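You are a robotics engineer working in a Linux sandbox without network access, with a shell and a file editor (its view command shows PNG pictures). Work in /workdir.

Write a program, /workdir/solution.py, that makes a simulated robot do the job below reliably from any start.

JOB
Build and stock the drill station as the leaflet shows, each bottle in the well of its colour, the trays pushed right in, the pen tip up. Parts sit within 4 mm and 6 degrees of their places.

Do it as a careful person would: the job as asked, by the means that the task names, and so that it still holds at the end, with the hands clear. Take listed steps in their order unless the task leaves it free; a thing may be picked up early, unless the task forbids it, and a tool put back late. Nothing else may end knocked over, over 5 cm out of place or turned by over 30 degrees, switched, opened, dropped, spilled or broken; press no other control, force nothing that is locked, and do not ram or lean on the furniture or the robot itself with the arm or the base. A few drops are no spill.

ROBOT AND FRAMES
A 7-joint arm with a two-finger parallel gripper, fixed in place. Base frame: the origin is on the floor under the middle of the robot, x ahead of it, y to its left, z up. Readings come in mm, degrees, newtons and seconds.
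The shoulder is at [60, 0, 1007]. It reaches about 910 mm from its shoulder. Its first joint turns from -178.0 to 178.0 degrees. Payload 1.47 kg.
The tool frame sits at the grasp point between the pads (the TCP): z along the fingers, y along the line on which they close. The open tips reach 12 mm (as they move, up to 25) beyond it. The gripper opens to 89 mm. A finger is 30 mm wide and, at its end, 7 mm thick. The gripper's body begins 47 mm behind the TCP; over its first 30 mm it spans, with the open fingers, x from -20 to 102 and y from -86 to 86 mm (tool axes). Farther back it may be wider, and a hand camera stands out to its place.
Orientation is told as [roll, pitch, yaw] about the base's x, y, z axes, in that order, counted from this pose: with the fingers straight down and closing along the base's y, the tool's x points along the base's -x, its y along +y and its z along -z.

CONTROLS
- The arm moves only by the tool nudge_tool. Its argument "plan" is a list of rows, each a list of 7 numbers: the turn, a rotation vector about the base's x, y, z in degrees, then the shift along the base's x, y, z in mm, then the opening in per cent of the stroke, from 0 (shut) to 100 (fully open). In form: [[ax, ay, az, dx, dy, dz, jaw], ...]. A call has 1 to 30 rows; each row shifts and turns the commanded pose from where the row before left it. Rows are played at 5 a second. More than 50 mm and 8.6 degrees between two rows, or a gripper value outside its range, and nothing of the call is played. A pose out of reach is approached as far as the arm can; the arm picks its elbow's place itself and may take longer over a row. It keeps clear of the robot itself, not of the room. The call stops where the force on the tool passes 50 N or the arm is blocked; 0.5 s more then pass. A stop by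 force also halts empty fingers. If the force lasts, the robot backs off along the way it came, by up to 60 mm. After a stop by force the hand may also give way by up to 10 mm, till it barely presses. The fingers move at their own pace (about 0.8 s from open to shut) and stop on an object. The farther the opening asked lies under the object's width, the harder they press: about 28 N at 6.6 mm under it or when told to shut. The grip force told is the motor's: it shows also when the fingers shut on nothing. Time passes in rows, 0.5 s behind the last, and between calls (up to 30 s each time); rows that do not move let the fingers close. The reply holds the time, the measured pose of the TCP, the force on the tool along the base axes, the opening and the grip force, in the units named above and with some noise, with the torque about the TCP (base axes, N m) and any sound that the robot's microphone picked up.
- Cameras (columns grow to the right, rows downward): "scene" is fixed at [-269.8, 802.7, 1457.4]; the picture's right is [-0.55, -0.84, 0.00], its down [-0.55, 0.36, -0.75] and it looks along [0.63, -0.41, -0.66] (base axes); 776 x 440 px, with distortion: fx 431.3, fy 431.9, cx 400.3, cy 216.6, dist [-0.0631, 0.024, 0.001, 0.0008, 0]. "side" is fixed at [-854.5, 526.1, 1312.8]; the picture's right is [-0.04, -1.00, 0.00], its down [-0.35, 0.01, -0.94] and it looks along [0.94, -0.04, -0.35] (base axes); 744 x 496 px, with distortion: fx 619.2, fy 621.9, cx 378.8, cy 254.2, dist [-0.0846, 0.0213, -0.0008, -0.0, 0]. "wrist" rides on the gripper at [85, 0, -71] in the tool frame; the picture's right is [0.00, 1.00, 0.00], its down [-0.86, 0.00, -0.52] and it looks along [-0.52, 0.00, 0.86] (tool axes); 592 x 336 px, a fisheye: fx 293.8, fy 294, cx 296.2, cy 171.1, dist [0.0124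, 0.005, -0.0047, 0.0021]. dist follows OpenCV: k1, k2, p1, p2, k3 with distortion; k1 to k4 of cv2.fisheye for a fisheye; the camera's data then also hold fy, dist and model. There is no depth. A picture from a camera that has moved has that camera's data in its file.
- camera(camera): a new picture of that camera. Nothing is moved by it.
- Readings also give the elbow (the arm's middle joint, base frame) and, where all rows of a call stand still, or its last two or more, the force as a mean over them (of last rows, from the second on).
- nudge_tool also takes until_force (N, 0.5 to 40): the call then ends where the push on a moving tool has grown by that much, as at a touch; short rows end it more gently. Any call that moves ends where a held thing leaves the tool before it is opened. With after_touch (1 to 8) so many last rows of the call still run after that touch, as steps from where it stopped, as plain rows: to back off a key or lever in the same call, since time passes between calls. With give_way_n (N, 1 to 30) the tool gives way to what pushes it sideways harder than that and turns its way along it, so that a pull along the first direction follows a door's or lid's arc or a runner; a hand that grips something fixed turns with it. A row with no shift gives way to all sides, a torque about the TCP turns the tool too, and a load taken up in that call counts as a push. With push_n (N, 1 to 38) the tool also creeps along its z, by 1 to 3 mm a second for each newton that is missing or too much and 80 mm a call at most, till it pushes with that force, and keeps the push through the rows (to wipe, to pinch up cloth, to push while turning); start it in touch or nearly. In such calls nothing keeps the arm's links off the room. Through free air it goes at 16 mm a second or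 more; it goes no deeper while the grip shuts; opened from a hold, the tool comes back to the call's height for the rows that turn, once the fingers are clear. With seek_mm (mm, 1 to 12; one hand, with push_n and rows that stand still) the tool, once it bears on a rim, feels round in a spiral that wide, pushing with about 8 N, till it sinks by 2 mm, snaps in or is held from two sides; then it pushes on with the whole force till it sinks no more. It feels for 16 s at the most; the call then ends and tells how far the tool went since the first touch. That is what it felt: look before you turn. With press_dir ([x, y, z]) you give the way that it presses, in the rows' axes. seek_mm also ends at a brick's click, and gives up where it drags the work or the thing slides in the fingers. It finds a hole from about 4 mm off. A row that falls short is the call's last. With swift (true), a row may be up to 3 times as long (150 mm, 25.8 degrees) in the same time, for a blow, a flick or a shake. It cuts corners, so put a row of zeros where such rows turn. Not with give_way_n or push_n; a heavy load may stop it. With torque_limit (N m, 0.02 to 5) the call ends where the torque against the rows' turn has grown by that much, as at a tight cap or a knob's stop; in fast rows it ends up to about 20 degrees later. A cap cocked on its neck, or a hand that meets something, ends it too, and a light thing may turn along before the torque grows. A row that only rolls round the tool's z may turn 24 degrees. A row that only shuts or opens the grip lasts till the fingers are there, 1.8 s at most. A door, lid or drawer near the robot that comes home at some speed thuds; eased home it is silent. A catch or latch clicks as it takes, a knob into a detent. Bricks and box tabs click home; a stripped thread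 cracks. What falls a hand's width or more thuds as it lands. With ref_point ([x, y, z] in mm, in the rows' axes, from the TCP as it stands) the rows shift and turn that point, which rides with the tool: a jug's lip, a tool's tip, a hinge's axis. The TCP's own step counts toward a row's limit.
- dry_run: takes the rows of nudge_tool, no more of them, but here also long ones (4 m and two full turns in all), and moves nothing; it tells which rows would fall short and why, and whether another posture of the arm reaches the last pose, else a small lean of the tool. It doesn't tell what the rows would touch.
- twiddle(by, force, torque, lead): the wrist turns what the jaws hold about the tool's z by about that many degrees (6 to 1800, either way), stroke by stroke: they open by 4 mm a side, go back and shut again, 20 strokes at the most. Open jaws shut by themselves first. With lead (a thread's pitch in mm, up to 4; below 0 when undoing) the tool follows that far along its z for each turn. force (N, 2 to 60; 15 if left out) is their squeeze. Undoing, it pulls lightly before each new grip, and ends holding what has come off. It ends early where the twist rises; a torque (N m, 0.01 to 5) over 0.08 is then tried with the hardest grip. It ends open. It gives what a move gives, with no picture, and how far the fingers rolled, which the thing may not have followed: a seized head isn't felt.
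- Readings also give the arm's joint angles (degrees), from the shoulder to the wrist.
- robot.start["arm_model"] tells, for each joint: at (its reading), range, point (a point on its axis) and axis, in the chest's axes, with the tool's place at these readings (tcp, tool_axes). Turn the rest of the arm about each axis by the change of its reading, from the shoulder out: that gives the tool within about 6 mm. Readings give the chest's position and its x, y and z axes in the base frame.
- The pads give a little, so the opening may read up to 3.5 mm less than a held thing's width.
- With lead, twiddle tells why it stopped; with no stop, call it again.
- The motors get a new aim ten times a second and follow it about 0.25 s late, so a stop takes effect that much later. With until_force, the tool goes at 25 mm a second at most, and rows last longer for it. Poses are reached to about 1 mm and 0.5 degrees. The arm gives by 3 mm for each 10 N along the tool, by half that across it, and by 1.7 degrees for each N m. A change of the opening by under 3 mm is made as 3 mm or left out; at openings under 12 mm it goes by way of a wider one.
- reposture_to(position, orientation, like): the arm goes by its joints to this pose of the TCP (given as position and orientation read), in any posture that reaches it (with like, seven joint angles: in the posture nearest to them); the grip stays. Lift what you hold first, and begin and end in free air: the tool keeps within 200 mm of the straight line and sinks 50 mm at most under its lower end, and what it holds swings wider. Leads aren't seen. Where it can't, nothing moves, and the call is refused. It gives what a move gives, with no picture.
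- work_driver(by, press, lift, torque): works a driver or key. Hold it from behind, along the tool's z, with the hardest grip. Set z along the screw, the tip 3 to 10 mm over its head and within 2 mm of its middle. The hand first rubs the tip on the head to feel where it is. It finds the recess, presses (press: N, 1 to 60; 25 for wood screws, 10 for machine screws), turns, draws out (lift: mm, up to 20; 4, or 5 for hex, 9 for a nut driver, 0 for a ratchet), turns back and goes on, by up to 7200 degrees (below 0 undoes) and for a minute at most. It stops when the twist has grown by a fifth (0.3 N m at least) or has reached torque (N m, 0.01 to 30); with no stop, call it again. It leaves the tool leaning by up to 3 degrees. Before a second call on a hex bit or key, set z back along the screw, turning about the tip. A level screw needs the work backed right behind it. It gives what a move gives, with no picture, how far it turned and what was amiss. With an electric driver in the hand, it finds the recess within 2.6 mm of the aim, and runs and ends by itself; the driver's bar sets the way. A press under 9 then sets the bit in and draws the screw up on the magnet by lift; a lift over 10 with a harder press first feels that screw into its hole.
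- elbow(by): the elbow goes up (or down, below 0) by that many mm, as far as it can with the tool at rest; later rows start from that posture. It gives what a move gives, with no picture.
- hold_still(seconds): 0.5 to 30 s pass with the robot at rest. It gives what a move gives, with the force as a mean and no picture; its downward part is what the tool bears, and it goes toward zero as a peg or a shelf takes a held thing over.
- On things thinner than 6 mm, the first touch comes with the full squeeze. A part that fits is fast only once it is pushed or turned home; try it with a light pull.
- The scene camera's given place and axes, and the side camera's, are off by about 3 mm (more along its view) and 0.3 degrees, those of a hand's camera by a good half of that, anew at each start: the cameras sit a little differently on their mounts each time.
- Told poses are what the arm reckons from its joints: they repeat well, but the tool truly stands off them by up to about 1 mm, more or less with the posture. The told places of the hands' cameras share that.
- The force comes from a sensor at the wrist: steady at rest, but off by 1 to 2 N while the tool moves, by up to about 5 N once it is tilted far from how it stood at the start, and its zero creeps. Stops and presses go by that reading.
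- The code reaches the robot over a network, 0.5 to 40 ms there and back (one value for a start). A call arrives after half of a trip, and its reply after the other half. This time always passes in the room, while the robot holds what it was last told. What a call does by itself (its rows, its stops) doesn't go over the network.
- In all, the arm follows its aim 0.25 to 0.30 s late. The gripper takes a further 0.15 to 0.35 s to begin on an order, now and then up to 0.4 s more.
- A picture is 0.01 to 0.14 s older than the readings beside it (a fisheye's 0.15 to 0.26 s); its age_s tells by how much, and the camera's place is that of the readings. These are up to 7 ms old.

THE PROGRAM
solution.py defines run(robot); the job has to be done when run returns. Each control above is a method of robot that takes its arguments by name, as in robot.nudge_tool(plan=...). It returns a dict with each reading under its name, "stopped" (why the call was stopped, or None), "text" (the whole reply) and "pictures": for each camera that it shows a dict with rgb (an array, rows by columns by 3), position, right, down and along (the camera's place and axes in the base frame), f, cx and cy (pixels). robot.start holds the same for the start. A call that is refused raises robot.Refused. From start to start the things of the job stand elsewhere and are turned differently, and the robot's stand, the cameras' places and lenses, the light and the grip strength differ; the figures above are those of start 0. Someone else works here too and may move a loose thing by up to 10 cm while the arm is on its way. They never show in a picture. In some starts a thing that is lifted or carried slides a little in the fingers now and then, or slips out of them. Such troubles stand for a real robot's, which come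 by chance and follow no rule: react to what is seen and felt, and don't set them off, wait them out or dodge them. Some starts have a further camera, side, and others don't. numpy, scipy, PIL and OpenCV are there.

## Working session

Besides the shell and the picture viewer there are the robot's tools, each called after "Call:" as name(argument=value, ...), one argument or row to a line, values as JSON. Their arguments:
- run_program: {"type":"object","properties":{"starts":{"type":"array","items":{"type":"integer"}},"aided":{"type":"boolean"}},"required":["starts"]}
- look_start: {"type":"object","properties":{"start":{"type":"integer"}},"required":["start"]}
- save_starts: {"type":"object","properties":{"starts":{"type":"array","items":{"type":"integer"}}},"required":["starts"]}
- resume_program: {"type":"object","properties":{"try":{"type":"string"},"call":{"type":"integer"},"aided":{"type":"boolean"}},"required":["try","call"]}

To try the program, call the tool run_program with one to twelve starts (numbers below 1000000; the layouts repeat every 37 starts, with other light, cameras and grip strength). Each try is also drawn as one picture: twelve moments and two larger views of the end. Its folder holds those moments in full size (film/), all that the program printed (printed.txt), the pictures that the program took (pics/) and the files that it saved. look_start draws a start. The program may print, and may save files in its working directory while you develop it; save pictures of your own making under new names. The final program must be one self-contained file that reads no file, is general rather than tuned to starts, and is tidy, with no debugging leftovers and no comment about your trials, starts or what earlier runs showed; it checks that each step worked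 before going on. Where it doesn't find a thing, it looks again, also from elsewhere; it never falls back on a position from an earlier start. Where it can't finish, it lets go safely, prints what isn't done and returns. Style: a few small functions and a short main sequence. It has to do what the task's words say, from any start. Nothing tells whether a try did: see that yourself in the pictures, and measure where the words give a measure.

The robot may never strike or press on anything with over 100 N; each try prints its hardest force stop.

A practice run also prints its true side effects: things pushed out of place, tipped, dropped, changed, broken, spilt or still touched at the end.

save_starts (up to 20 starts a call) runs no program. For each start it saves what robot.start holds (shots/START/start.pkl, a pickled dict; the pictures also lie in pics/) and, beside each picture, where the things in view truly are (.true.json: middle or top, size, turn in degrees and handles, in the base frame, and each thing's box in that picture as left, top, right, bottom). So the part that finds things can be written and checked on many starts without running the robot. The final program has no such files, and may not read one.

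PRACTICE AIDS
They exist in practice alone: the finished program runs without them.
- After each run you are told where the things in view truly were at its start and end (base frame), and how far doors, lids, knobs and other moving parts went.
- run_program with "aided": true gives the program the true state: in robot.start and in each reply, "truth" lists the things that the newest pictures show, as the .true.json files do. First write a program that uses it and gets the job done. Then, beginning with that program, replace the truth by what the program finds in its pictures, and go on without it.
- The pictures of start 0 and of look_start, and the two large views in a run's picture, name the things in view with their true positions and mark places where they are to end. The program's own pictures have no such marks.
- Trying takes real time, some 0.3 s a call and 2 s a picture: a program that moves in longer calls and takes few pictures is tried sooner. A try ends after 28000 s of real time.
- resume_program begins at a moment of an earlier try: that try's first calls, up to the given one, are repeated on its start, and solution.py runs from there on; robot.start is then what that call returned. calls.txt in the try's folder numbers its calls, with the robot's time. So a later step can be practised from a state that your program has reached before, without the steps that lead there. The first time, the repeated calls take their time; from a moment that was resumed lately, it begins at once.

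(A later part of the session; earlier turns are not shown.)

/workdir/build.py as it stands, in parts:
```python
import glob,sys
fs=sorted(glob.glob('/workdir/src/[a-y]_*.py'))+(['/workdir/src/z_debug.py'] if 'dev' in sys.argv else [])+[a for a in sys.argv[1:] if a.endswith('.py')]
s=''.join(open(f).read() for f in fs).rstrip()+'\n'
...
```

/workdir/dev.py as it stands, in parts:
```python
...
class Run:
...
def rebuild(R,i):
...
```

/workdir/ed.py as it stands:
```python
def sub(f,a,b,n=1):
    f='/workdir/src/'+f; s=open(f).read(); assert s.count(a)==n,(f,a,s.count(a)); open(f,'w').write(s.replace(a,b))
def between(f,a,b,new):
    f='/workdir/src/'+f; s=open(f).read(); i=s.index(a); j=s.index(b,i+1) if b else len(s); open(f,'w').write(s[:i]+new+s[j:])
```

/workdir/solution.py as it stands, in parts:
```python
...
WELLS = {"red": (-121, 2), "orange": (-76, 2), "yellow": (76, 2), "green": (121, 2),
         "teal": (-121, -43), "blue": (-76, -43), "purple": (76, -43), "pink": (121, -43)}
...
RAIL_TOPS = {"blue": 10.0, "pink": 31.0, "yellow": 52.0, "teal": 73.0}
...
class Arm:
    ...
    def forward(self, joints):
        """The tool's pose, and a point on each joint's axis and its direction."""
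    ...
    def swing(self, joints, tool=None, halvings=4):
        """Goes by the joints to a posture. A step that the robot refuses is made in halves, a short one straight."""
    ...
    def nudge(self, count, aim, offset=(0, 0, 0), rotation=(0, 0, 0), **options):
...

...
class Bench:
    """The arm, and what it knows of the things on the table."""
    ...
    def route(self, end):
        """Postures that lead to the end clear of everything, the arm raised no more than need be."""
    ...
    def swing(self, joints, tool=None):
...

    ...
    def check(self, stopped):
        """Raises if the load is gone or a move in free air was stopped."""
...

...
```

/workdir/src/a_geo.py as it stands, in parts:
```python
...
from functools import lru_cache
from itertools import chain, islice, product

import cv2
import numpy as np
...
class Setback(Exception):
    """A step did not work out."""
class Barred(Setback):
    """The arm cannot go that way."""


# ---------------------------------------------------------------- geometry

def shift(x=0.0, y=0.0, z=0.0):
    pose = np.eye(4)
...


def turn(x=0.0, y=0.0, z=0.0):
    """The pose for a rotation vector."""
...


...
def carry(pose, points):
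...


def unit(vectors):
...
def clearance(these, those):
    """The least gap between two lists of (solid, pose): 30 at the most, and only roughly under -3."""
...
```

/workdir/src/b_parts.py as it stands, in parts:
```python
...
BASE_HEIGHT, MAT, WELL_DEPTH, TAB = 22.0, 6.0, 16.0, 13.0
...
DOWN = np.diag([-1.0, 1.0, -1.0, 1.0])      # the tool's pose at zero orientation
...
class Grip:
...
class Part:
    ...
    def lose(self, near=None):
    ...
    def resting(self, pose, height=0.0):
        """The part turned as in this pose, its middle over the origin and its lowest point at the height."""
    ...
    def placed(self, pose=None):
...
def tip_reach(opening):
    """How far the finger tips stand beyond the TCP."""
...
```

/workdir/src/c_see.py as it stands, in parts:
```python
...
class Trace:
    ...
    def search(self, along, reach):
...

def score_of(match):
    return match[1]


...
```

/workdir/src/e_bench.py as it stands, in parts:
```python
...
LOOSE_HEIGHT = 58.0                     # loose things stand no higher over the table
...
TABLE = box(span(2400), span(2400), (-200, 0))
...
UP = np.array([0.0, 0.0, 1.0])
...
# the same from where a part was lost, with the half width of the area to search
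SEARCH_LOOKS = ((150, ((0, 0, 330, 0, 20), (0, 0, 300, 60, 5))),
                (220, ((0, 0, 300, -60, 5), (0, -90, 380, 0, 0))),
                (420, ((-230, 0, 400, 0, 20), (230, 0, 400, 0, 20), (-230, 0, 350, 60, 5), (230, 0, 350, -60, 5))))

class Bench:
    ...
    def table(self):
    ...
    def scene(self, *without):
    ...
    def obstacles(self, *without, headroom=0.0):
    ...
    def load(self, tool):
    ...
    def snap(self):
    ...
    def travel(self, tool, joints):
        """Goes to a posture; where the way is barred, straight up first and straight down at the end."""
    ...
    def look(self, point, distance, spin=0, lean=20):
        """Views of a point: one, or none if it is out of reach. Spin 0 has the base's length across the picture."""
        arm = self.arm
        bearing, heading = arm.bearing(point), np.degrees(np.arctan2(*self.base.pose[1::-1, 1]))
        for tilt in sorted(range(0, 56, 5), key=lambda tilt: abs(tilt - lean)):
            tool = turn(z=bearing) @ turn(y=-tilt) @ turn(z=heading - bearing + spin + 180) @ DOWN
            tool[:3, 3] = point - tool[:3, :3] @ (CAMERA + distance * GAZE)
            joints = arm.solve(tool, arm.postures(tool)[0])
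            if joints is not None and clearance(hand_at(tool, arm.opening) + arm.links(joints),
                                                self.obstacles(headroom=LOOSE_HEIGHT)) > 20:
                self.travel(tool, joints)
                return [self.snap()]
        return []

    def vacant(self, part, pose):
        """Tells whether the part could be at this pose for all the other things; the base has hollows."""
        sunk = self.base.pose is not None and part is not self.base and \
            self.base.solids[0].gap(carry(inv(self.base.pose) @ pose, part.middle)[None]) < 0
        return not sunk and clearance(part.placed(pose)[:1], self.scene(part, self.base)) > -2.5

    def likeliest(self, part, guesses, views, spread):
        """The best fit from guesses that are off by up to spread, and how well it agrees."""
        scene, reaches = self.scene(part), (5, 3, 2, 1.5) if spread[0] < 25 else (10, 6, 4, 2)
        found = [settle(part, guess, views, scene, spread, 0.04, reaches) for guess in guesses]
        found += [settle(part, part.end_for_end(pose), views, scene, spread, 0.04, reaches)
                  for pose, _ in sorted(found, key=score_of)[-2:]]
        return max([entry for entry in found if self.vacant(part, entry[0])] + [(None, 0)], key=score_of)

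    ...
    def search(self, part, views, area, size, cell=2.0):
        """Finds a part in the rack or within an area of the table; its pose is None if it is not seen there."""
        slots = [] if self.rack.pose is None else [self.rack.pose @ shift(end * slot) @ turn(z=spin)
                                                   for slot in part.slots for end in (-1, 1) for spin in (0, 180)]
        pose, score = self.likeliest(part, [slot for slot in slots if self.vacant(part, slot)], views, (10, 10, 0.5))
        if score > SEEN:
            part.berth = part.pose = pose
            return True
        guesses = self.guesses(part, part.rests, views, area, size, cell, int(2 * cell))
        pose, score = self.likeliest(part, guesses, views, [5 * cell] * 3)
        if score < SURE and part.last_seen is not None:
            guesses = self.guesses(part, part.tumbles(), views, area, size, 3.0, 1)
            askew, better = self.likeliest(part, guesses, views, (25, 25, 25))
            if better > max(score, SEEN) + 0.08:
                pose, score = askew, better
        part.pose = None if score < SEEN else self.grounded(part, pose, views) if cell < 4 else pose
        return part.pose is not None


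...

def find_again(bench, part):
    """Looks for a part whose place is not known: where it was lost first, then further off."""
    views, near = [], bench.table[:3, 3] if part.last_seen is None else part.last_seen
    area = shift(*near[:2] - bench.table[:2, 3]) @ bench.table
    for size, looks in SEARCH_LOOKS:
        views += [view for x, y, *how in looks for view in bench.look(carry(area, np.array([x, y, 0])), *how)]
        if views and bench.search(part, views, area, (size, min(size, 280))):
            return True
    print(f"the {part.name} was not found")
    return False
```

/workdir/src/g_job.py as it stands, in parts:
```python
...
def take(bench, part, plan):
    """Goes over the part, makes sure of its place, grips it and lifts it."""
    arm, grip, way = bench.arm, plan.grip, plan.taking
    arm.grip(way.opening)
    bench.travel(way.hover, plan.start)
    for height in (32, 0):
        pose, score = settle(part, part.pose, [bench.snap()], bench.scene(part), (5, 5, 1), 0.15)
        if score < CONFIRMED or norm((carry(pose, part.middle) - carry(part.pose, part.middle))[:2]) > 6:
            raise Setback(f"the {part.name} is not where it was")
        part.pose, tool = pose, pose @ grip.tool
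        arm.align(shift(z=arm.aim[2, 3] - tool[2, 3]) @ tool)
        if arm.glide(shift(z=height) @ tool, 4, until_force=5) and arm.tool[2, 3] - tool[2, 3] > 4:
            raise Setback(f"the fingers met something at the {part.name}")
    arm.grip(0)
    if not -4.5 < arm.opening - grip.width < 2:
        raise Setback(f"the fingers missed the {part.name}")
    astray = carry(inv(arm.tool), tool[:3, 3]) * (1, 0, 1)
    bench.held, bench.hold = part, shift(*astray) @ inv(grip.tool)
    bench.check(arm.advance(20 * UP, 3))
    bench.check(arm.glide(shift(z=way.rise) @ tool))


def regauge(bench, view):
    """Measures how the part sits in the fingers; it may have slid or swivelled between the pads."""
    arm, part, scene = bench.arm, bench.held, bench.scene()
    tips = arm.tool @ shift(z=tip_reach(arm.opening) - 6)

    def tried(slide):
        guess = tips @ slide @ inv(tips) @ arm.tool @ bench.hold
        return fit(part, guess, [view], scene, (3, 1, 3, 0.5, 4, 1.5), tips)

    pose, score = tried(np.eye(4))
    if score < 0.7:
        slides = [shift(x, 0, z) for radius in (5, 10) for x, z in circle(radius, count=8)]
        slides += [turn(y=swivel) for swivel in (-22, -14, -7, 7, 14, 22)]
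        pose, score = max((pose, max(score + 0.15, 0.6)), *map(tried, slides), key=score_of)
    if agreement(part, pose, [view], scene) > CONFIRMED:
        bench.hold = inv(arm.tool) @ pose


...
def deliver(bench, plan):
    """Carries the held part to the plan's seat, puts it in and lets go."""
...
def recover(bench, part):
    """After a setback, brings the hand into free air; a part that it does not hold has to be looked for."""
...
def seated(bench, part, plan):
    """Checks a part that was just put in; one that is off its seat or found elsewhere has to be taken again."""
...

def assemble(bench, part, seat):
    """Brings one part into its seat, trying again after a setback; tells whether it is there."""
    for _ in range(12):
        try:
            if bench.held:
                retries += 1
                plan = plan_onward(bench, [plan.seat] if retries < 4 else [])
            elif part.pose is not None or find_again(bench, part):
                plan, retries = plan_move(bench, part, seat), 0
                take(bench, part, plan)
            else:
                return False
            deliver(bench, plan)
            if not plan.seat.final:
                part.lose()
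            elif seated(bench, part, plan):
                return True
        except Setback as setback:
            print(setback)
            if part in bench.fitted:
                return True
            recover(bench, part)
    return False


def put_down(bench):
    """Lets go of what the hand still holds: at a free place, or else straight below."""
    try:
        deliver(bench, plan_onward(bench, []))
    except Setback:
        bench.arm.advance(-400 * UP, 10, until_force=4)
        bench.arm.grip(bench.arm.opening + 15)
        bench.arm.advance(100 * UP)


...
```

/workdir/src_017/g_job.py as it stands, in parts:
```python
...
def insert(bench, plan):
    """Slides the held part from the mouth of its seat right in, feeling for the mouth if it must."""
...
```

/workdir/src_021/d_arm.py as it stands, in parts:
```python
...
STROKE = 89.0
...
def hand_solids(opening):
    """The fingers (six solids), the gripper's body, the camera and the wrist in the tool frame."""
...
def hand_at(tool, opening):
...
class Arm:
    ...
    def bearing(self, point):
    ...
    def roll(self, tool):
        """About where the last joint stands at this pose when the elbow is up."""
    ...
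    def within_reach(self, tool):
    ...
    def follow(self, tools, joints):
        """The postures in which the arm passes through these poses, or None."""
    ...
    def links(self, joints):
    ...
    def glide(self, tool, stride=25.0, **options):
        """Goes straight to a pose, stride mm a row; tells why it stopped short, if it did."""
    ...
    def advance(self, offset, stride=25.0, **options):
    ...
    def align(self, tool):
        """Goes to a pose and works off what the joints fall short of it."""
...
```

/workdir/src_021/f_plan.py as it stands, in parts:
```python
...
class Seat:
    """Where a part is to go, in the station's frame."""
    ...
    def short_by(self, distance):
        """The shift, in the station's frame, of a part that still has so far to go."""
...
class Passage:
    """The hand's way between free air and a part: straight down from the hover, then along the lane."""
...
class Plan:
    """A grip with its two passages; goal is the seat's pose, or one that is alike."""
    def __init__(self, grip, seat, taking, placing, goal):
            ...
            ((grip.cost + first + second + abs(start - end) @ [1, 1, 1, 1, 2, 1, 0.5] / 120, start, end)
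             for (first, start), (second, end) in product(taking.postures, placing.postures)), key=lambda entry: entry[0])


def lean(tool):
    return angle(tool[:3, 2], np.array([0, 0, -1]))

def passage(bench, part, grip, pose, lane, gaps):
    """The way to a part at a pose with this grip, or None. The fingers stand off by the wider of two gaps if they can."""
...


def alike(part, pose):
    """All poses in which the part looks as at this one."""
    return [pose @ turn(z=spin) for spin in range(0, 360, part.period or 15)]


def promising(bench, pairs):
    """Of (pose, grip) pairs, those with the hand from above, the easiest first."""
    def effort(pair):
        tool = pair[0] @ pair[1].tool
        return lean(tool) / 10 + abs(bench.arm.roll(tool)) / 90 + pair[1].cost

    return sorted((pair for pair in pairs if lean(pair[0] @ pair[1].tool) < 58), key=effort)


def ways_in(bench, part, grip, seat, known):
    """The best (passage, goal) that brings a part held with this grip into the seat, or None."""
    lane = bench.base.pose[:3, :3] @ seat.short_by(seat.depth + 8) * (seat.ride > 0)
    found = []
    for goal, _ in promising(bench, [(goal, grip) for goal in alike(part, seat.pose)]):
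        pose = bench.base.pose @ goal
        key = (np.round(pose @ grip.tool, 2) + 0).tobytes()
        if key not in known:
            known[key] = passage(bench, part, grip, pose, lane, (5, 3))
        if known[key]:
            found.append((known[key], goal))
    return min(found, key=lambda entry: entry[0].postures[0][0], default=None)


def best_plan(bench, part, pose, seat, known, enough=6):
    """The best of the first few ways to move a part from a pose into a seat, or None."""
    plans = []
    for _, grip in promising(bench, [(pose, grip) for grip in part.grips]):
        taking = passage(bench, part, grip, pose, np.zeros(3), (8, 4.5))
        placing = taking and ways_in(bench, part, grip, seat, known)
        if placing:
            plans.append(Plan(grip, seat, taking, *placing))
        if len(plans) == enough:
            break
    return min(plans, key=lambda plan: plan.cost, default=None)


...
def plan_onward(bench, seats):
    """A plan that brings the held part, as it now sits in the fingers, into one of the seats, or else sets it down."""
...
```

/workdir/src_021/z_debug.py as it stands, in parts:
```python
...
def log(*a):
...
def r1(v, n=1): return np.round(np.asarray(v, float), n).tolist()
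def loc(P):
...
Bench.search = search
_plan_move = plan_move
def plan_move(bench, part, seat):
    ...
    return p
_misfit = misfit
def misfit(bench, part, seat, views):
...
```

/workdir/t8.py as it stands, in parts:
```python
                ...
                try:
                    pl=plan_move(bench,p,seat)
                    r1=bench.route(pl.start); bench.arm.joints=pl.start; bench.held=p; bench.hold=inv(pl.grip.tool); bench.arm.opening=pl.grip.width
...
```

View /workdir/a.png

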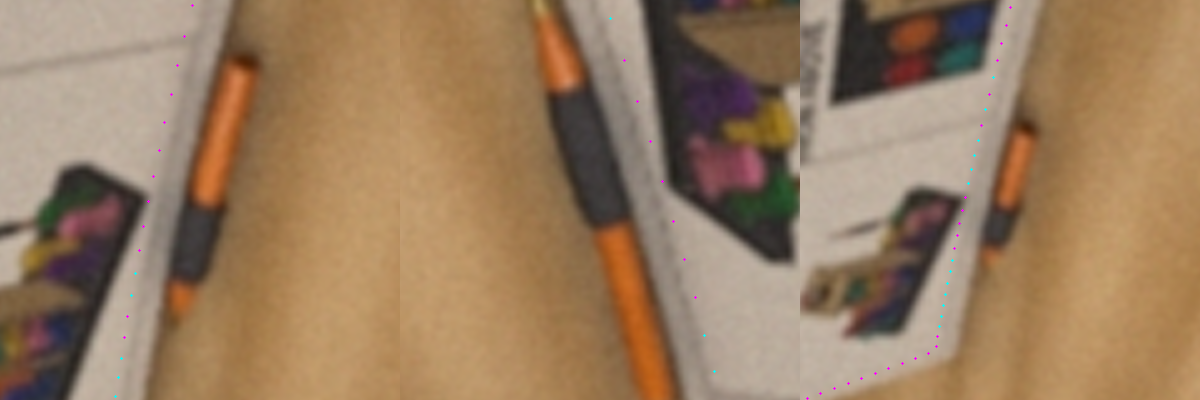

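```bash
cd /workdir; python - <<'EOF'
from ed import *
between('f_plan.py','def passage(bench, part, grip, pose, lane, gaps):',None,'''def alike(part, pose):
    """All poses in which the part looks as at this one."""
    return [pose @ turn(z=spin) for spin in range(0, 360, part.period or 15)]


class Planner:
    """Finds ways to move one part while all else stays where it is."""

    def __init__(self, bench, part):
        self.arm, self.part, self.station, self.known = bench.arm, part, bench.base.pose, {}
        self.scene, self.obstacles = bench.scene(part), bench.obstacles(part)
        self.roomy = self.scene + [(TABLE, bench.table @ shift(z=LOOSE_HEIGHT))]
        self.berth_free = part.berth is not None and bench.vacant(part, part.berth, bench.rack)

    def passage(self, grip, pose, lane=(0, 0, 0), gaps=(8, 4.5)):
        """The way to the part at a pose with this grip, or None. The fingers stand off by the wider gap if they can."""
        key = (np.round(pose @ grip.tool, 2) + 0).tobytes(), grip.width, gaps
        if key not in self.known:
            self.known[key] = self.sweep(grip, pose, np.array(lane), gaps)
        return self.known[key]

    def sweep(self, grip, pose, lane, gaps):
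        arm, part, tool = self.arm, self.part, pose @ grip.tool
        if not arm.within_reach(tool):
            return None
        wide, narrow = (clearance(hand_at(tool, grip.width + 2 * gap), self.obstacles) for gap in gaps)
        gap, least = (gaps[0], wide) if wide > min(narrow, 4) - 0.5 else (gaps[1], narrow)
        steps = [share * lane for share in np.linspace(0, 1, 1 + int(norm(lane) / 20))[1:]]
        steps += [lane + (0, 0, height) for height in range(12, 220, 12)]
        tools, opening = [tool], grip.width + 2 * gap
        for step in steps:
            tools.insert(0, shift(*step) @ tool)
            hand = hand_at(tools[0], opening)
            least = min(least, clearance(hand, self.obstacles))
            if least < 0.8:
                return None
            if step[2] > 40 and min(clearance(hand, self.roomy + part.placed(pose)),
                                    clearance(part.placed(shift(*step) @ pose), self.roomy)) > 22:
                break
        cost, postures = lean(tool) / 10 + max(5 - least, 0) + (gaps[0] - gap) / 2, []
        for guess in arm.postures(tool):
            track = arm.follow(tools[:-1:2] + [tool], guess)
            if track and min(clearance(arm.links(joints), self.obstacles) for joints in track) > 0:
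                postures.append((cost + max(map(arm.strain, track)), track[0]))
        return Passage(tool, tools[0], sorted(postures, key=first_of), opening) if postures else None

    def promising(self, pairs):
        """Of (pose, grip) pairs, those with the hand from above, the easiest first."""
        def effort(pair):
            tool = pair[0] @ pair[1].tool
            return lean(tool) / 10 + abs(self.arm.roll(tool)) / 90 + pair[1].cost

        return sorted((pair for pair in pairs if lean(pair[0] @ pair[1].tool) < 58), key=effort)

    def way_in(self, grip, seat):
        """The best (passage, goal) that brings the part, held with this grip, into the seat, or None."""
        lane = self.station[:3, :3] @ seat.short_by(seat.depth + 8) * (seat.ride > 0)
        found = [(self.passage(grip, self.station @ goal, lane, (5, 3)), goal)
                 for goal, _ in self.promising([(goal, grip) for goal in alike(self.part, seat.pose)])]
        return min(filter(first_of, found), key=lambda entry: entry[0].postures[0][0], default=None)

    def best(self, pose, seat, enough):
        """The best of the first few plans that move the part from a pose into a seat, or None."""
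        plans = (Plan(grip, seat, taking, *placing)
                 for _, grip in self.promising([(pose, grip) for grip in self.part.grips])
                 if (taking := self.passage(grip, pose)) and (placing := self.way_in(grip, seat)))
        return min(islice(plans, enough), key=lambda plan: plan.cost, default=None)

    def spots(self, rest):
        """Free places before the base where the part could be set down, turned as in this pose."""
        rest = shift(z=-BASE_HEIGHT) @ self.part.resting(rest, MAT - 1 if rest[2, 2] > 0.99 else 0)
        for yaw in sorted(range(-150, 181, 30), key=abs) if self.part.period or abs(rest[2, 2]) < 0.99 else [0]:
            poses = [shift(x, -135) @ turn(z=yaw) @ rest for x in (30, 0, 60, -30, 90, -60, 120)]
            rooms = [clearance(self.part.placed(self.station @ pose), self.scene) // 5 for pose in poses]
            if max(rooms) > 0:
                yield Seat(poses[np.argmax(rooms)], 0, final=False)

    def stopovers(self):
        """Where the part would rest no less upright than it did: in the rack, or on the table."""
        part = self.part
        if self.berth_free:
            yield Seat(inv(self.station) @ part.berth, TAB, final=False)
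        for rest in part.rests[bool(part.slots):]:
            if rest[2, 2] > part.pose[2, 2] - 0.6:
                yield from self.spots(rest)

    def anywhere(self):
        return chain(self.stopovers(), self.spots(self.part.pose))

    def move(self, seat):
        """A plan that leads into the seat, to a stopover from which one does, or at least into the open; or None."""
        pose = self.part.pose
        direct = self.best(pose, seat, 6)
        if direct and direct.cost < 22:
            return direct
        choices = [(direct.cost, direct)] if direct else []
        for stopover in self.stopovers():
            onward = self.best(self.station @ stopover.pose, seat, 1)
            first = onward and self.best(pose, stopover, 3)
            if first:
                choices.append(((first.cost + onward.cost) / 2 + 10, first))
        if choices:
            return min(choices, key=first_of)[1]
        return next(filter(None, (self.best(pose, stopover, 3) for stopover in self.anywhere())), None)

    def onward(self, hold, seats):
        """A plan that brings the held part, as it now sits in the fingers, into one of the seats or sets it down."""
        arm = self.arm
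        grip, here = Grip(inv(hold), arm.opening), Passage(arm.tool, arm.tool, [(0, arm.joints)], arm.opening)
        for seat in chain(seats, self.anywhere()):
            if placing := self.way_in(grip, seat):
                return Plan(grip, seat, here, *placing)
        raise Setback(f"the {self.part.name} cannot be put down as it is held")

    def raking(self):
        """A passage that sets the shut finger tips on the part's top, and the stroke that draws it into the open."""
        part, corners = self.part, carry(self.part.pose, self.part.corners)
        top = corners[corners[:, 2] > corners[:, 2].max() - 1.5].mean(0)
        front, choices = unit(carry(self.station, np.array([30, -135, 0])) - top), []
        for heading, trail, spin in product(range(0, 360, 30), (20, 10, 5), (0, 180)):
            way = turn(z=heading)[:3, 0]
            tool = shift(*top) @ turn(z=heading) @ shift(15 - trail, 0, tip_reach(0) + 2) @ turn(z=spin) @ DOWN
            passage = self.passage(Grip(inv(part.pose) @ tool, 0), part.pose, gaps=(0, 0))
            if passage:
                merit = (min(clearance(part.placed(shift(*20 * way) @ part.pose), self.scene), 20) + 3 * way @ front
                         + min(clearance(hand_at(tool, 0), self.scene), 10) + trail / 5 - passage.postures[0][0] / 4)
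                choices.append((merit, passage, way * (40 if part.period else 2 * trail)))     # round things roll
        if not choices or part.pose is part.berth:
            raise Setback(f"the fingers cannot get at the {part.name}")
        return max(choices, key=first_of)[1:]


''')
sub('f_plan.py',"key=lambda entry: entry[0])\n\n\ndef lean","key=first_of)\n\n\ndef lean")
sub('c_see.py','''def score_of(match):
    return match[1]
''','''first_of, score_of = itemgetter(0), itemgetter(1)
''')
sub('a_geo.py','from itertools import chain, islice, product\n','from itertools import chain, islice, product\nfrom operator import itemgetter\n')
sub('a_geo.py','''    """The arm cannot go that way."""
''','''    """The arm cannot go that way."""


class Fumbled(Setback):
    """The fingers did not get round a part."""
''')
# bench
between('e_bench.py','    def vacant(self, part, pose):','    def likeliest(','''    def vacant(self, part, pose, *hollow):
        """Tells whether the other things leave the part room at this pose. It may reach into the base's hollows."""
        sunk = any(solid.gap(carry(inv(at) @ pose, part.middle)[None]) < 0 for solid, at in self.scene(part)[:1])
        return not sunk and clearance(part.placed(pose), self.scene(part, self.base, *hollow)) > -2.5

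''')
sub('e_bench.py','''    def likeliest(self, part, guesses, views, spread):''','''    def likeliest(self, part, guesses, views, spread, *hollow):''')
sub('e_bench.py','if self.vacant(part, entry[0])]','if self.vacant(part, entry[0], *hollow)]')
sub('e_bench.py','''        pose, score = self.likeliest(part, [slot for slot in slots if self.vacant(part, slot)], views, (10, 10, 0.5))
''','''        slots = [slot for slot in slots if self.vacant(part, slot, self.rack)]
        pose, score = self.likeliest(part, slots, views, (10, 10, 0.5), self.rack)
''')
sub('e_bench.py','''SEARCH_LOOKS = ((150, ((0, 0, 330, 0, 20), (0, 0, 300, 60, 5))),
                (220, ((0, 0, 300, -60, 5), (0, -90, 380, 0, 0))),
''','''SEARCH_LOOKS = ((150, ((0, 0, 300, 80, 0), (0, 0, 320, 0, 35), (0, 0, 300, -80, 0))),
                (250, ((0, 100, 380, 0, 35), (0, -100, 380, 0, 0))),
''')
sub('e_bench.py','''            if joints is not None and clearance(hand_at(tool, arm.opening) + arm.links(joints),
                                                self.obstacles(headroom=LOOSE_HEIGHT)) > 20:
                self.travel(tool, joints)
                return [self.snap()]''','''            if joints is not None and clearance(hand_at(tool, STROKE) + arm.links(joints),
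                                                self.obstacles(headroom=LOOSE_HEIGHT)) > 20:
                self.travel(tool, joints)
                if not self.held and arm.jaw < STROKE:
                    arm.grip(STROKE)
                return [self.snap()]''')
between('e_bench.py','def find_again(bench, part):',None,'''def look_round(bench, part, near):
    """Searches for a part near a point, and then further off."""
    views, area = [], shift(*near[:2] - bench.table[:2, 3]) @ bench.table
    for size, looks in SEARCH_LOOKS:
        views += [view for x, y, *how in looks for view in bench.look(carry(area, np.array([x, y, 0])), *how)]
        if views and bench.search(part, views, area, (size, min(size, 320))):
            return True
    return False


def find_again(bench, part):
    """Looks for a part whose place is not known; one that turns up far from where it was lost gets a closer look."""
    near = bench.table[:3, 3] if part.last_seen is None else part.last_seen
    if not look_round(bench, part, near):
        print(f"the {part.name} was not found")
        return False
    found = carry(part.pose, part.middle)
    return norm((found - near)[:2]) < 110 or look_round(bench, part.lose(), found)


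''')
# job
sub('g_job.py','raise Setback(f"the fingers met something','raise Fumbled(f"the fingers met something')
sub('g_job.py','raise Setback(f"the fingers missed','raise Fumbled(f"the fingers missed')
sub('g_job.py','''def regauge(bench, view):''','''def rake(bench, part):
    """Draws a part that leaves the fingers no room into the open, with their tips pressed lightly on its top."""
    arm, (way, stroke) = bench.arm, Planner(bench, part).raking()
    bench.travel(way.hover, way.postures[0][1])
    arm.grip(0)
    arm.align(way.hover)
    if not arm.glide(shift(z=10) @ way.tool, 5, until_force=4) and arm.advance(-26 * UP, 1, until_force=3):
        arm.advance(-1.2 * UP)
        arm.advance(stroke, 2, until_force=10)
    arm.advance(way.rise * UP, 10)
    part.lose()


def regauge(bench, view):''')
between('g_job.py','def assemble(bench, part, seat):','def put_down(bench):','''def assemble(bench, part, seat):
    """Brings one part into its seat, trying again after a setback; tells whether it is there."""
    fumbles = retries = 0
    for _ in range(20):
        try:
            if bench.held:
                retries += 1
                plan = Planner(bench, part).onward(bench.hold, [plan.seat] if retries < 4 else [])
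            elif part.pose is None and not find_again(bench, part):
                return False
            elif fumbles < 2 and (plan := Planner(bench, part).move(seat)):
                retries = 0
                take(bench, part, plan)
            else:
                fumbles = 0
                rake(bench, part)
                continue
            deliver(bench, plan)
            if not plan.seat.final:
                part.lose()
            elif seated(bench, part, plan):
                return True
        except Setback as setback:
            print(setback)
            if part in bench.fitted:
                return True
            fumbles += isinstance(setback, Fumbled)
            recover(bench, part)
    return False


''')
sub('g_job.py','deliver(bench, plan_onward(bench, []))','deliver(bench, Planner(bench, bench.held).onward(bench.hold, []))')
between('z_debug.py','_plan_move = plan_move','_misfit = misfit','''_move = Planner.move
def move(self, seat):
    p = _move(self, seat); part = self.part
    if p: log("PLAN", part.name, "" if p.seat is seat else "PARK" + str(r1(p.goal[:3, 3], 0)) + "up%.1f" % p.goal[2, 2], "lean %.0f/%.0f cost %.1f w %.1f" % (lean(p.taking.tool), lean(p.placing.tool), p.cost, p.grip.width), r1(p.start, 0), r1(p.end, 0))
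    else: log("PLAN none", part.name)
    return p
Planner.move = move
_onward = Planner.onward
def onward(self, hold, seats):
    p = _onward(self, hold, seats)
    log("ONWARD", "final" if p.seat.final else "PARK", r1(p.goal[:3, 3]), "lean %.0f" % lean(p.placing.tool))
    return p
Planner.onward = onward
_raking = Planner.raking
def raking(self):
    r = _raking(self); log("RAKE", self.part.name, loc(r[0].tool), r1(self.station[:3, :3].T @ r[1])); return r
Planner.raking = raking
''')
EOF
sed -i 's/pl=plan_move(bench,p,seat)/pl=Planner(bench,p).move(seat)/' t8.py; python --version; python t41.py
cat > t43.py <<'EOF'
from dev import *
import time
for s in (4,28):
    R=Run(f'021_start{s}')
    I=[k for k,st in enumerate(R.S) if k>20 and st['poses']['pen'] is None]
    bench,N,seats=rebuild(R,I[0]); p=N['pen']; p.pose=pickle.load(open(f'pen{s}.pkl','rb')); p.berth=R.S[I[0]-1]['poses']['pen']
    for leg in range(6):
        t=time.time(); pl=Planner(bench,p).move(seats['pen'])
        if pl is None:
            w,st=Planner(bench,p).raking(); print(s,'rake',(bench.base.pose[:3,:3].T@st).round(),'%.0fs'%(time.time()-t)); p.pose=shift(*st/2)@p.pose; continue
        print(s,pl.seat.final,pl.goal[:3,2:].T.round(1).tolist(),'lean %.0f/%.0f cost %.0f w %.1f'%(lean(pl.taking.tool),lean(pl.placing.tool),pl.cost,pl.grip.width),'%.0fs'%(time.time()-t))
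        p.pose=bench.base.pose@pl.goal
        if pl.seat.final: break
EOF
python t43.py
```

```text
Python 3.13.15
4 150 False 8s False
4 220 True 3s ([[-1.0, 0.02, -0.0], [-20.76, 233.43, -15.4]], np.float64(0.6439957094737011))
[('leaflet', np.float64(6.8)), ('pen', np.float64(-4.4))] [ -5.4785244  246.91904509 -12.88085766]
28 150 True 8s ([[-0.96, -0.06, -0.28], [177.46, 77.96, 6.03]], np.float64(0.7195301328123207))
[('base', np.float64(2.4)), ('rack', np.float64(2.3)), ('pen', np.float64(-4.4))] [-52.97811097 239.41923164 -11.93037423]Traceback (most recent call last):
  File "/workdir/t43.py", line 10, in <module>
    w,st=Planner(bench,p).raking(); print(s,'rake',(bench.base.pose[:3,:3].T@st).round(),'%.0fs'%(time.time()-t)); p.pose=shift(*st/2)@p.pose; continue
         ~~~~~~~~~~~~~~~~~~~~~~~^^
  File "core", line 1214, in raking
dev.Setback: the fingers cannot get at the pen
```

```bash
cd /workdir; python - <<'EOF'
from ed import *
between('f_plan.py','    def raking(self):',None,'''    def rakes(self, way):
        """Poses of the shut hand for drawing the part this way, behind it or on its top: tool, bite, longest stroke."""
        part, corners = self.part, carry(self.part.pose, self.part.corners)
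        top = corners[corners[:, 2] > corners[:, 2].max() - 1.5].mean(0)
        foot = np.r_[corners.mean(0)[:2], corners[:, 2].min() + 2]
        holds = [(foot, -way, -1.5, 120)]
        holds += [(top - trail * way, UP, 1.2, 40 if part.period else 2 * trail) for trail in (4, 10)]  # round things roll
        for (point, out, bite, longest), tilt, spin in product(holds, (0, 45), range(0, 360, 90)):
            tool = turn(z=self.arm.bearing(top)) @ turn(y=-tilt) @ turn(z=spin) @ DOWN
            tips = carry(tool, np.vstack([finger.corners for finger in hand_solids(0)[:2]]))
            tips = tips[tips[:, 2] < tips[:, 2].min() + 0.5]
            tool = shift(*point - tips[tips @ way < (tips @ way).min() + 3].mean(0)) @ tool
            while clearance(hand_at(tool, 0), part.placed()) < 2:
                tool = shift(*out) @ tool
            yield tool, bite, longest

    def raking(self):
        """The passage, bite and stroke by which the shut fingers best draw the part into the open and within reach."""
        part, choices = self.part, []
        if part.pose is part.berth:
            raise Setback(f"the fingers cannot get at the {part.name}")

        def room(offset):
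            return clearance(part.placed(shift(*offset) @ part.pose), self.scene)

        def merit(offset):
            distance = norm((carry(part.pose, part.middle) + offset - self.arm.shoulder)[:2])
            return min(room(offset), 15) - 0.2 * max(abs(distance - 450) - 100, 0)

        for way in (turn(z=heading)[:3, 0] for heading in range(0, 360, 30)):
            if merit(20 * way) > merit(0 * way) - 1:
                for tool, bite, longest in self.rakes(way):
                    passage = self.passage(Grip(inv(part.pose) @ tool, 0), part.pose, gaps=(0, 0))
                    for stroke in np.linspace(0, longest * way, 7)[1:] if passage else ():
                        hand = hand_at(shift(*stroke) @ tool, 0)
                        if min(room(stroke), clearance(hand, self.scene)) < min(room(0 * way) - 1, 3):
                            break
                        choices.append((merit(stroke) - passage.postures[0][0] / 10, passage, bite, stroke))
        if not choices:
            raise Setback(f"the fingers cannot get at the {part.name}")
        return max(choices, key=first_of)[1:]


''')
between('g_job.py','def rake(bench, part):','def regauge(','''def rake(bench, part):
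    """Draws a part that the fingers cannot get round into the open, with their tips behind it or on its top."""
    arm, (way, bite, stroke) = bench.arm, Planner(bench, part).raking()
    bench.travel(way.hover, way.postures[0][1])
    arm.grip(0)
    arm.align(way.hover)
    if not arm.glide(shift(z=10) @ way.tool, 5, until_force=4) and arm.advance(-26 * UP, 1, until_force=3):
        arm.advance(-bite * UP)
        arm.advance(stroke, 3, until_force=10)
    arm.advance(way.rise * UP, 10)
    part.lose(carry(part.pose, part.middle) + stroke)


''')
sub('z_debug.py','r1(self.station[:3, :3].T @ r[1])','r[1], r1(self.station[:3, :3].T @ r[2])')
EOF
sed -i 's/w,st=Planner(bench,p).raking(); print(s,.rake.,/w,bite,st=Planner(bench,p).raking(); print(s,"rake",bite,round(lean(w.tool)),(inv(bench.base.pose)@p.pose@shift(z=44))[:3,3].round(),/; s/p.pose=shift(\*st\/2)@p.pose/p.pose=shift(*st\/(2 if bite>0 else 1))@p.pose/; s/range(6)/range(9)/' t43.py; python t43.py
```

```text
4 rake 1.2 45 [-65. 234. -15.] [-11. -12.  -0.] 10s
4 rake 1.2 45 [-70. 228. -15.] [ 7. -7. -0.] 10s
4 rake 1.2 45 [-67. 225. -15.] [-14. -15.  -0.] 11s
4 rake 1.2 45 [-73. 217. -15.] [  6. -19.  -0.] 11s
4 rake 1.2 45 [-70. 208. -15.] [  6. -19.  -0.] 11s
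4 rake 1.2 45 [-68. 198. -15.] [  4. -13.  -0.] 9s
4 rake 1.2 45 [-66. 192. -15.] [ 2. -6. -0.] 9s
4 rake -1.5 45 [-65. 189. -15.] [20. -4. -0.] 9s
4 rake 1.2 0 [-45. 184. -15.] [ 8. -2. -0.] 9s
28 False [[1.0, 0.0, 0.0], [-13.8, -135.0, -15.4]] lean 17/0 cost 18 w 9.2 7s
28 True [[0.0, 0.0, 1.0], [98.0, 44.0, -2.5]] lean 35/55 cost 20 w 13.4 2s
```

```bash
cd /workdir; python - <<'EOF'
from ed import *
sub('f_plan.py','''        foot = np.r_[corners.mean(0)[:2], corners[:, 2].min() + 2]
''','''        foot = np.r_[carry(part.pose, part.middle / 4)[:2], corners[:, 2].min() + 2]    # near one end, so that it turns
''')
sub('f_plan.py','merit(stroke) - passage.postures[0][0] / 10,','merit(stroke) - bite - passage.postures[0][0] / 10,')
EOF
cat > drop.py <<'EOF'


# ===== forced drops (development only)
_rng = [None]; _todo = {}; _truth = [None]
_init2 = Bench.__init__
def init2(self, robot):
    _init2(self, robot)
    seed = int(abs(robot.start["pictures"]["scene"]["position"][0]) * 10) + SEED
    r = _rng[0] = np.random.default_rng(seed)
    mode = lambda p: "lift" if r.random() < p else "carry"
    for c in r.choice(list(WELLS), 2, replace=False): _todo[c + " bottle"] = mode(0.2)
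    _todo[r.choice(["left side", "right side"])] = mode(0.6)
    _todo[r.choice(["back", "back", "roof"])] = mode(0.6)
    _todo[r.choice(list(RAIL_TOPS)) + " tray"] = mode(0.2)
    _todo["pen"] = mode(0.5); _todo["wax pot"] = mode(0.4)
    log("TODO", _todo)
    cam = robot.camera
    class P:
        def __getattr__(s, n): return getattr(robot, n)
        def camera(s, **k):
            rep = cam(**k); _truth[0] = rep.get("truth") or _truth[0]; return rep
    self.arm.robot = P()
Bench.__init__ = init2
_take = take
def take(bench, part, plan):
    _take(bench, part, plan)
    mode, arm, r = _todo.pop(part.name, None), bench.arm, _rng[0]
    if not mode: return
    way = np.array([0, 0, 12.0])
    if mode == "lift":
        arm.glide(shift(z=r.uniform(25, 60)) @ plan.taking.tool)
    else:
        legs = [arm.joints] + bench.route(plan.end); f = r.uniform(0.1, 0.85) * (len(legs) - 1); i = int(f)
        for j in legs[1:i + 1]: arm.swing(j)
        j = legs[i] + (f - i) * (legs[i + 1] - legs[i]); arm.swing(j)
        way = 12 * unit(arm.forward(j + 0.02 * (legs[i + 1] - legs[i]))[0][:3, 3] - arm.forward(j)[0][:3, 3])
    log("DROP", part.name, mode, loc(arm.tool @ bench.hold))
    arm.jaw = min(arm.opening + 6, STROKE); arm.nudge(3, None, 3 * way); arm.rest(); arm.advance(30 * UP); arm.grip(0)
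    bench.check(None)
_search2 = Bench.search
def search2(self, part, views, *a, **k):
    r = _search2(self, part, views, *a, **k)
    if part.last_seen is not None:
        w = part.name.split(); key = w[-1]
        T = [t for t in _truth[0] or [] if t["name"].endswith(key) and (key not in ("bottle", "tray") or t["name"].startswith(w[0]))]
        log(" truth", [(loc(shift(*t["centre"])), t.get("tilt")) for t in T], "est", r and loc(part.pose @ shift(*part.middle)))
    return r
Bench.search = search2
def build(bench, steps):
    for part, seat in steps:
        if not assemble(bench, part, seat):
            log("GAVEUP", part.name); print("GAVEUP", part.name)
            if bench.held: put_down(bench); bench.held = None
    bench.arm.advance(60 * UP)
_seen = set()
def print(*a, _p=print):
    if a[0].startswith(("GAVEUP", "not done", "Traceback")) or "Error" in a[0]: _p(*a)
    else: log("PRINT", *a)
SEED = 0
EOF
cat build.py; python build.py dev drop.py; python - <<'EOF'
import pickle
s=pickle.load(open('/workdir/shots/0/start.pkl','rb')); print(s['pictures']['scene']['position'], list(s))
exec(open('/workdir/solution.py').read())
EOF
rm -f log.txt; python t8.py 2 5 | cut -c1-300
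```

```text
import glob,sys
fs=sorted(glob.glob('/workdir/src/[a-y]_*.py'))+(['/workdir/src/z_debug.py'] if 'dev' in sys.argv else [])+[a for a in sys.argv[1:] if a.endswith('.py')]
s=''.join(open(f).read() for f in fs).rstrip()+'\n'
open('/workdir/solution.py','w').write(s); compile(s,'s','exec'); print(len(s.splitlines()),'lines')
1694 lines
[-269.8  802.7 1457.4] ['stopped', 'text', 'time_s', 'position', 'orientation', 'force', 'wrist_torque', 'gripper_width', 'grasp_force', 'joint angles', 'elbow', 'chest position', 'chest axes', 'pictures', 'arm_model']
2 17s blueT 15/15 c14fH v12 | pinkT 15/15 c14FfH | yellowT 15/15 c13FfH | tealT 15/15 c18Ff v12
5 44s red[PARK] 0/0 c8 | red 45/45 c13 v33 | yellow 15/15 c8 | blueT 15/15 c9H v21 | pinkT 15/15 c8 | yellowT[PARK] 25/25 c13H v13 | yellowT 15/15 c11 v23 | tealT 15/15 c9 v12
```

```bash
cd /workdir && ls && wc -l src/*.py solution.py drop.py && cat drop.py && cat build.py
```

```text
a.png
all_truth.txt
build.py
cal0.npy
col1.py
dev.py
drop.py
ed.py
leaflets.pkl
lg.sh
m1.py
m2.py
m3.py
meas.py
o1.txt
o2.txt
pen28.pkl
pen4.pkl
pics
r.py
resume.py
runs
shots
skipb.py
solution.py
src
src_017
src_021
start0
t1.py
t10.py
t11.py
t12.py
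t13.py
t14.py
t15.py
t16.py
t17.py
t18.py
t19.py
t2.py
t20.py
t21.py
t22.py
t23.py
t24.py
t25.py
t26.py
t27.py
t28.py
t29.py
t3.py
t30.py
t31.py
t32.py
t33.py
t34.py
t35.py
t36.py
t37.py
t38.py
t39.py
t4.py
t40.py
t41.py
t42.py
t43.py
t5.py
t6.py
t7.py
t8.py
t9.py
util.py
v
x1.py
x2.py
x3.py
xlib.py
   157 src/a_geo.py
   177 src/b_parts.py
   278 src/c_see.py
   167 src/d_arm.py
   263 src/e_bench.py
   200 src/f_plan.py
   281 src/g_job.py
   112 src/z_debug.py
  1694 solution.py
    59 drop.py
  3388 total


# ===== forced drops (development only)
_rng = [None]; _todo = {}; _truth = [None]
_init2 = Bench.__init__
def init2(self, robot):
    _init2(self, robot)
    seed = int(abs(robot.start["pictures"]["scene"]["position"][0]) * 10) + SEED
    r = _rng[0] = np.random.default_rng(seed)
    mode = lambda p: "lift" if r.random() < p else "carry"
    for c in r.choice(list(WELLS), 2, replace=False): _todo[c + " bottle"] = mode(0.2)
    _todo[r.choice(["left side", "right side"])] = mode(0.6)
    _todo[r.choice(["back", "back", "roof"])] = mode(0.6)
    _todo[r.choice(list(RAIL_TOPS)) + " tray"] = mode(0.2)
    _todo["pen"] = mode(0.5); _todo["wax pot"] = mode(0.4)
    log("TODO", _todo)
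    cam = robot.camera
    class P:
        def __getattr__(s, n): return getattr(robot, n)
        def camera(s, **k):
            rep = cam(**k); _truth[0] = rep.get("truth") or _truth[0]; return rep
    self.arm.robot = P()
Bench.__init__ = init2
_take = take
def take(bench, part, plan):
    _take(bench, part, plan)
    mode, arm, r = _todo.pop(part.name, None), bench.arm, _rng[0]
    if not mode: return
    way = np.array([0, 0, 12.0])
    if mode == "lift":
        arm.glide(shift(z=r.uniform(25, 60)) @ plan.taking.tool)
    else:
        legs = [arm.joints] + bench.route(plan.end); f = r.uniform(0.1, 0.85) * (len(legs) - 1); i = int(f)
        for j in legs[1:i + 1]: arm.swing(j)
        j = legs[i] + (f - i) * (legs[i + 1] - legs[i]); arm.swing(j)
        way = 12 * unit(arm.forward(j + 0.02 * (legs[i + 1] - legs[i]))[0][:3, 3] - arm.forward(j)[0][:3, 3])
    log("DROP", part.name, mode, loc(arm.tool @ bench.hold))
    arm.jaw = min(arm.opening + 6, STROKE); arm.nudge(3, None, 3 * way); arm.rest(); arm.advance(30 * UP); arm.grip(0)
    bench.check(None)
_search2 = Bench.search
def search2(self, part, views, *a, **k):
    r = _search2(self, part, views, *a, **k)
    if part.last_seen is not None:
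        w = part.name.split(); key = w[-1]
        T = [t for t in _truth[0] or [] if t["name"].endswith(key) and (key not in ("bottle", "tray") or t["name"].startswith(w[0]))]
        log(" truth", [(loc(shift(*t["centre"])), t.get("tilt")) for t in T], "est", r and loc(part.pose @ shift(*part.middle)))
    return r
Bench.search = search2
def build(bench, steps):
    for part, seat in steps:
        if not assemble(bench, part, seat):
            log("GAVEUP", part.name); print("GAVEUP", part.name)
            if bench.held: put_down(bench); bench.held = None
    bench.arm.advance(60 * UP)
_seen = set()
def print(*a, _p=print):
    if a[0].startswith(("GAVEUP", "not done", "Traceback")) or "Error" in a[0]: _p(*a)
    else: log("PRINT", *a)
SEED = 0
import glob,sys
fs=sorted(glob.glob('/workdir/src/[a-y]_*.py'))+(['/workdir/src/z_debug.py'] if 'dev' in sys.argv else [])+[a for a in sys.argv[1:] if a.endswith('.py')]
s=''.join(open(f).read() for f in fs).rstrip()+'\n'
open('/workdir/solution.py','w').write(s); compile(s,'s','exec'); print(len(s.splitlines()),'lines')
```

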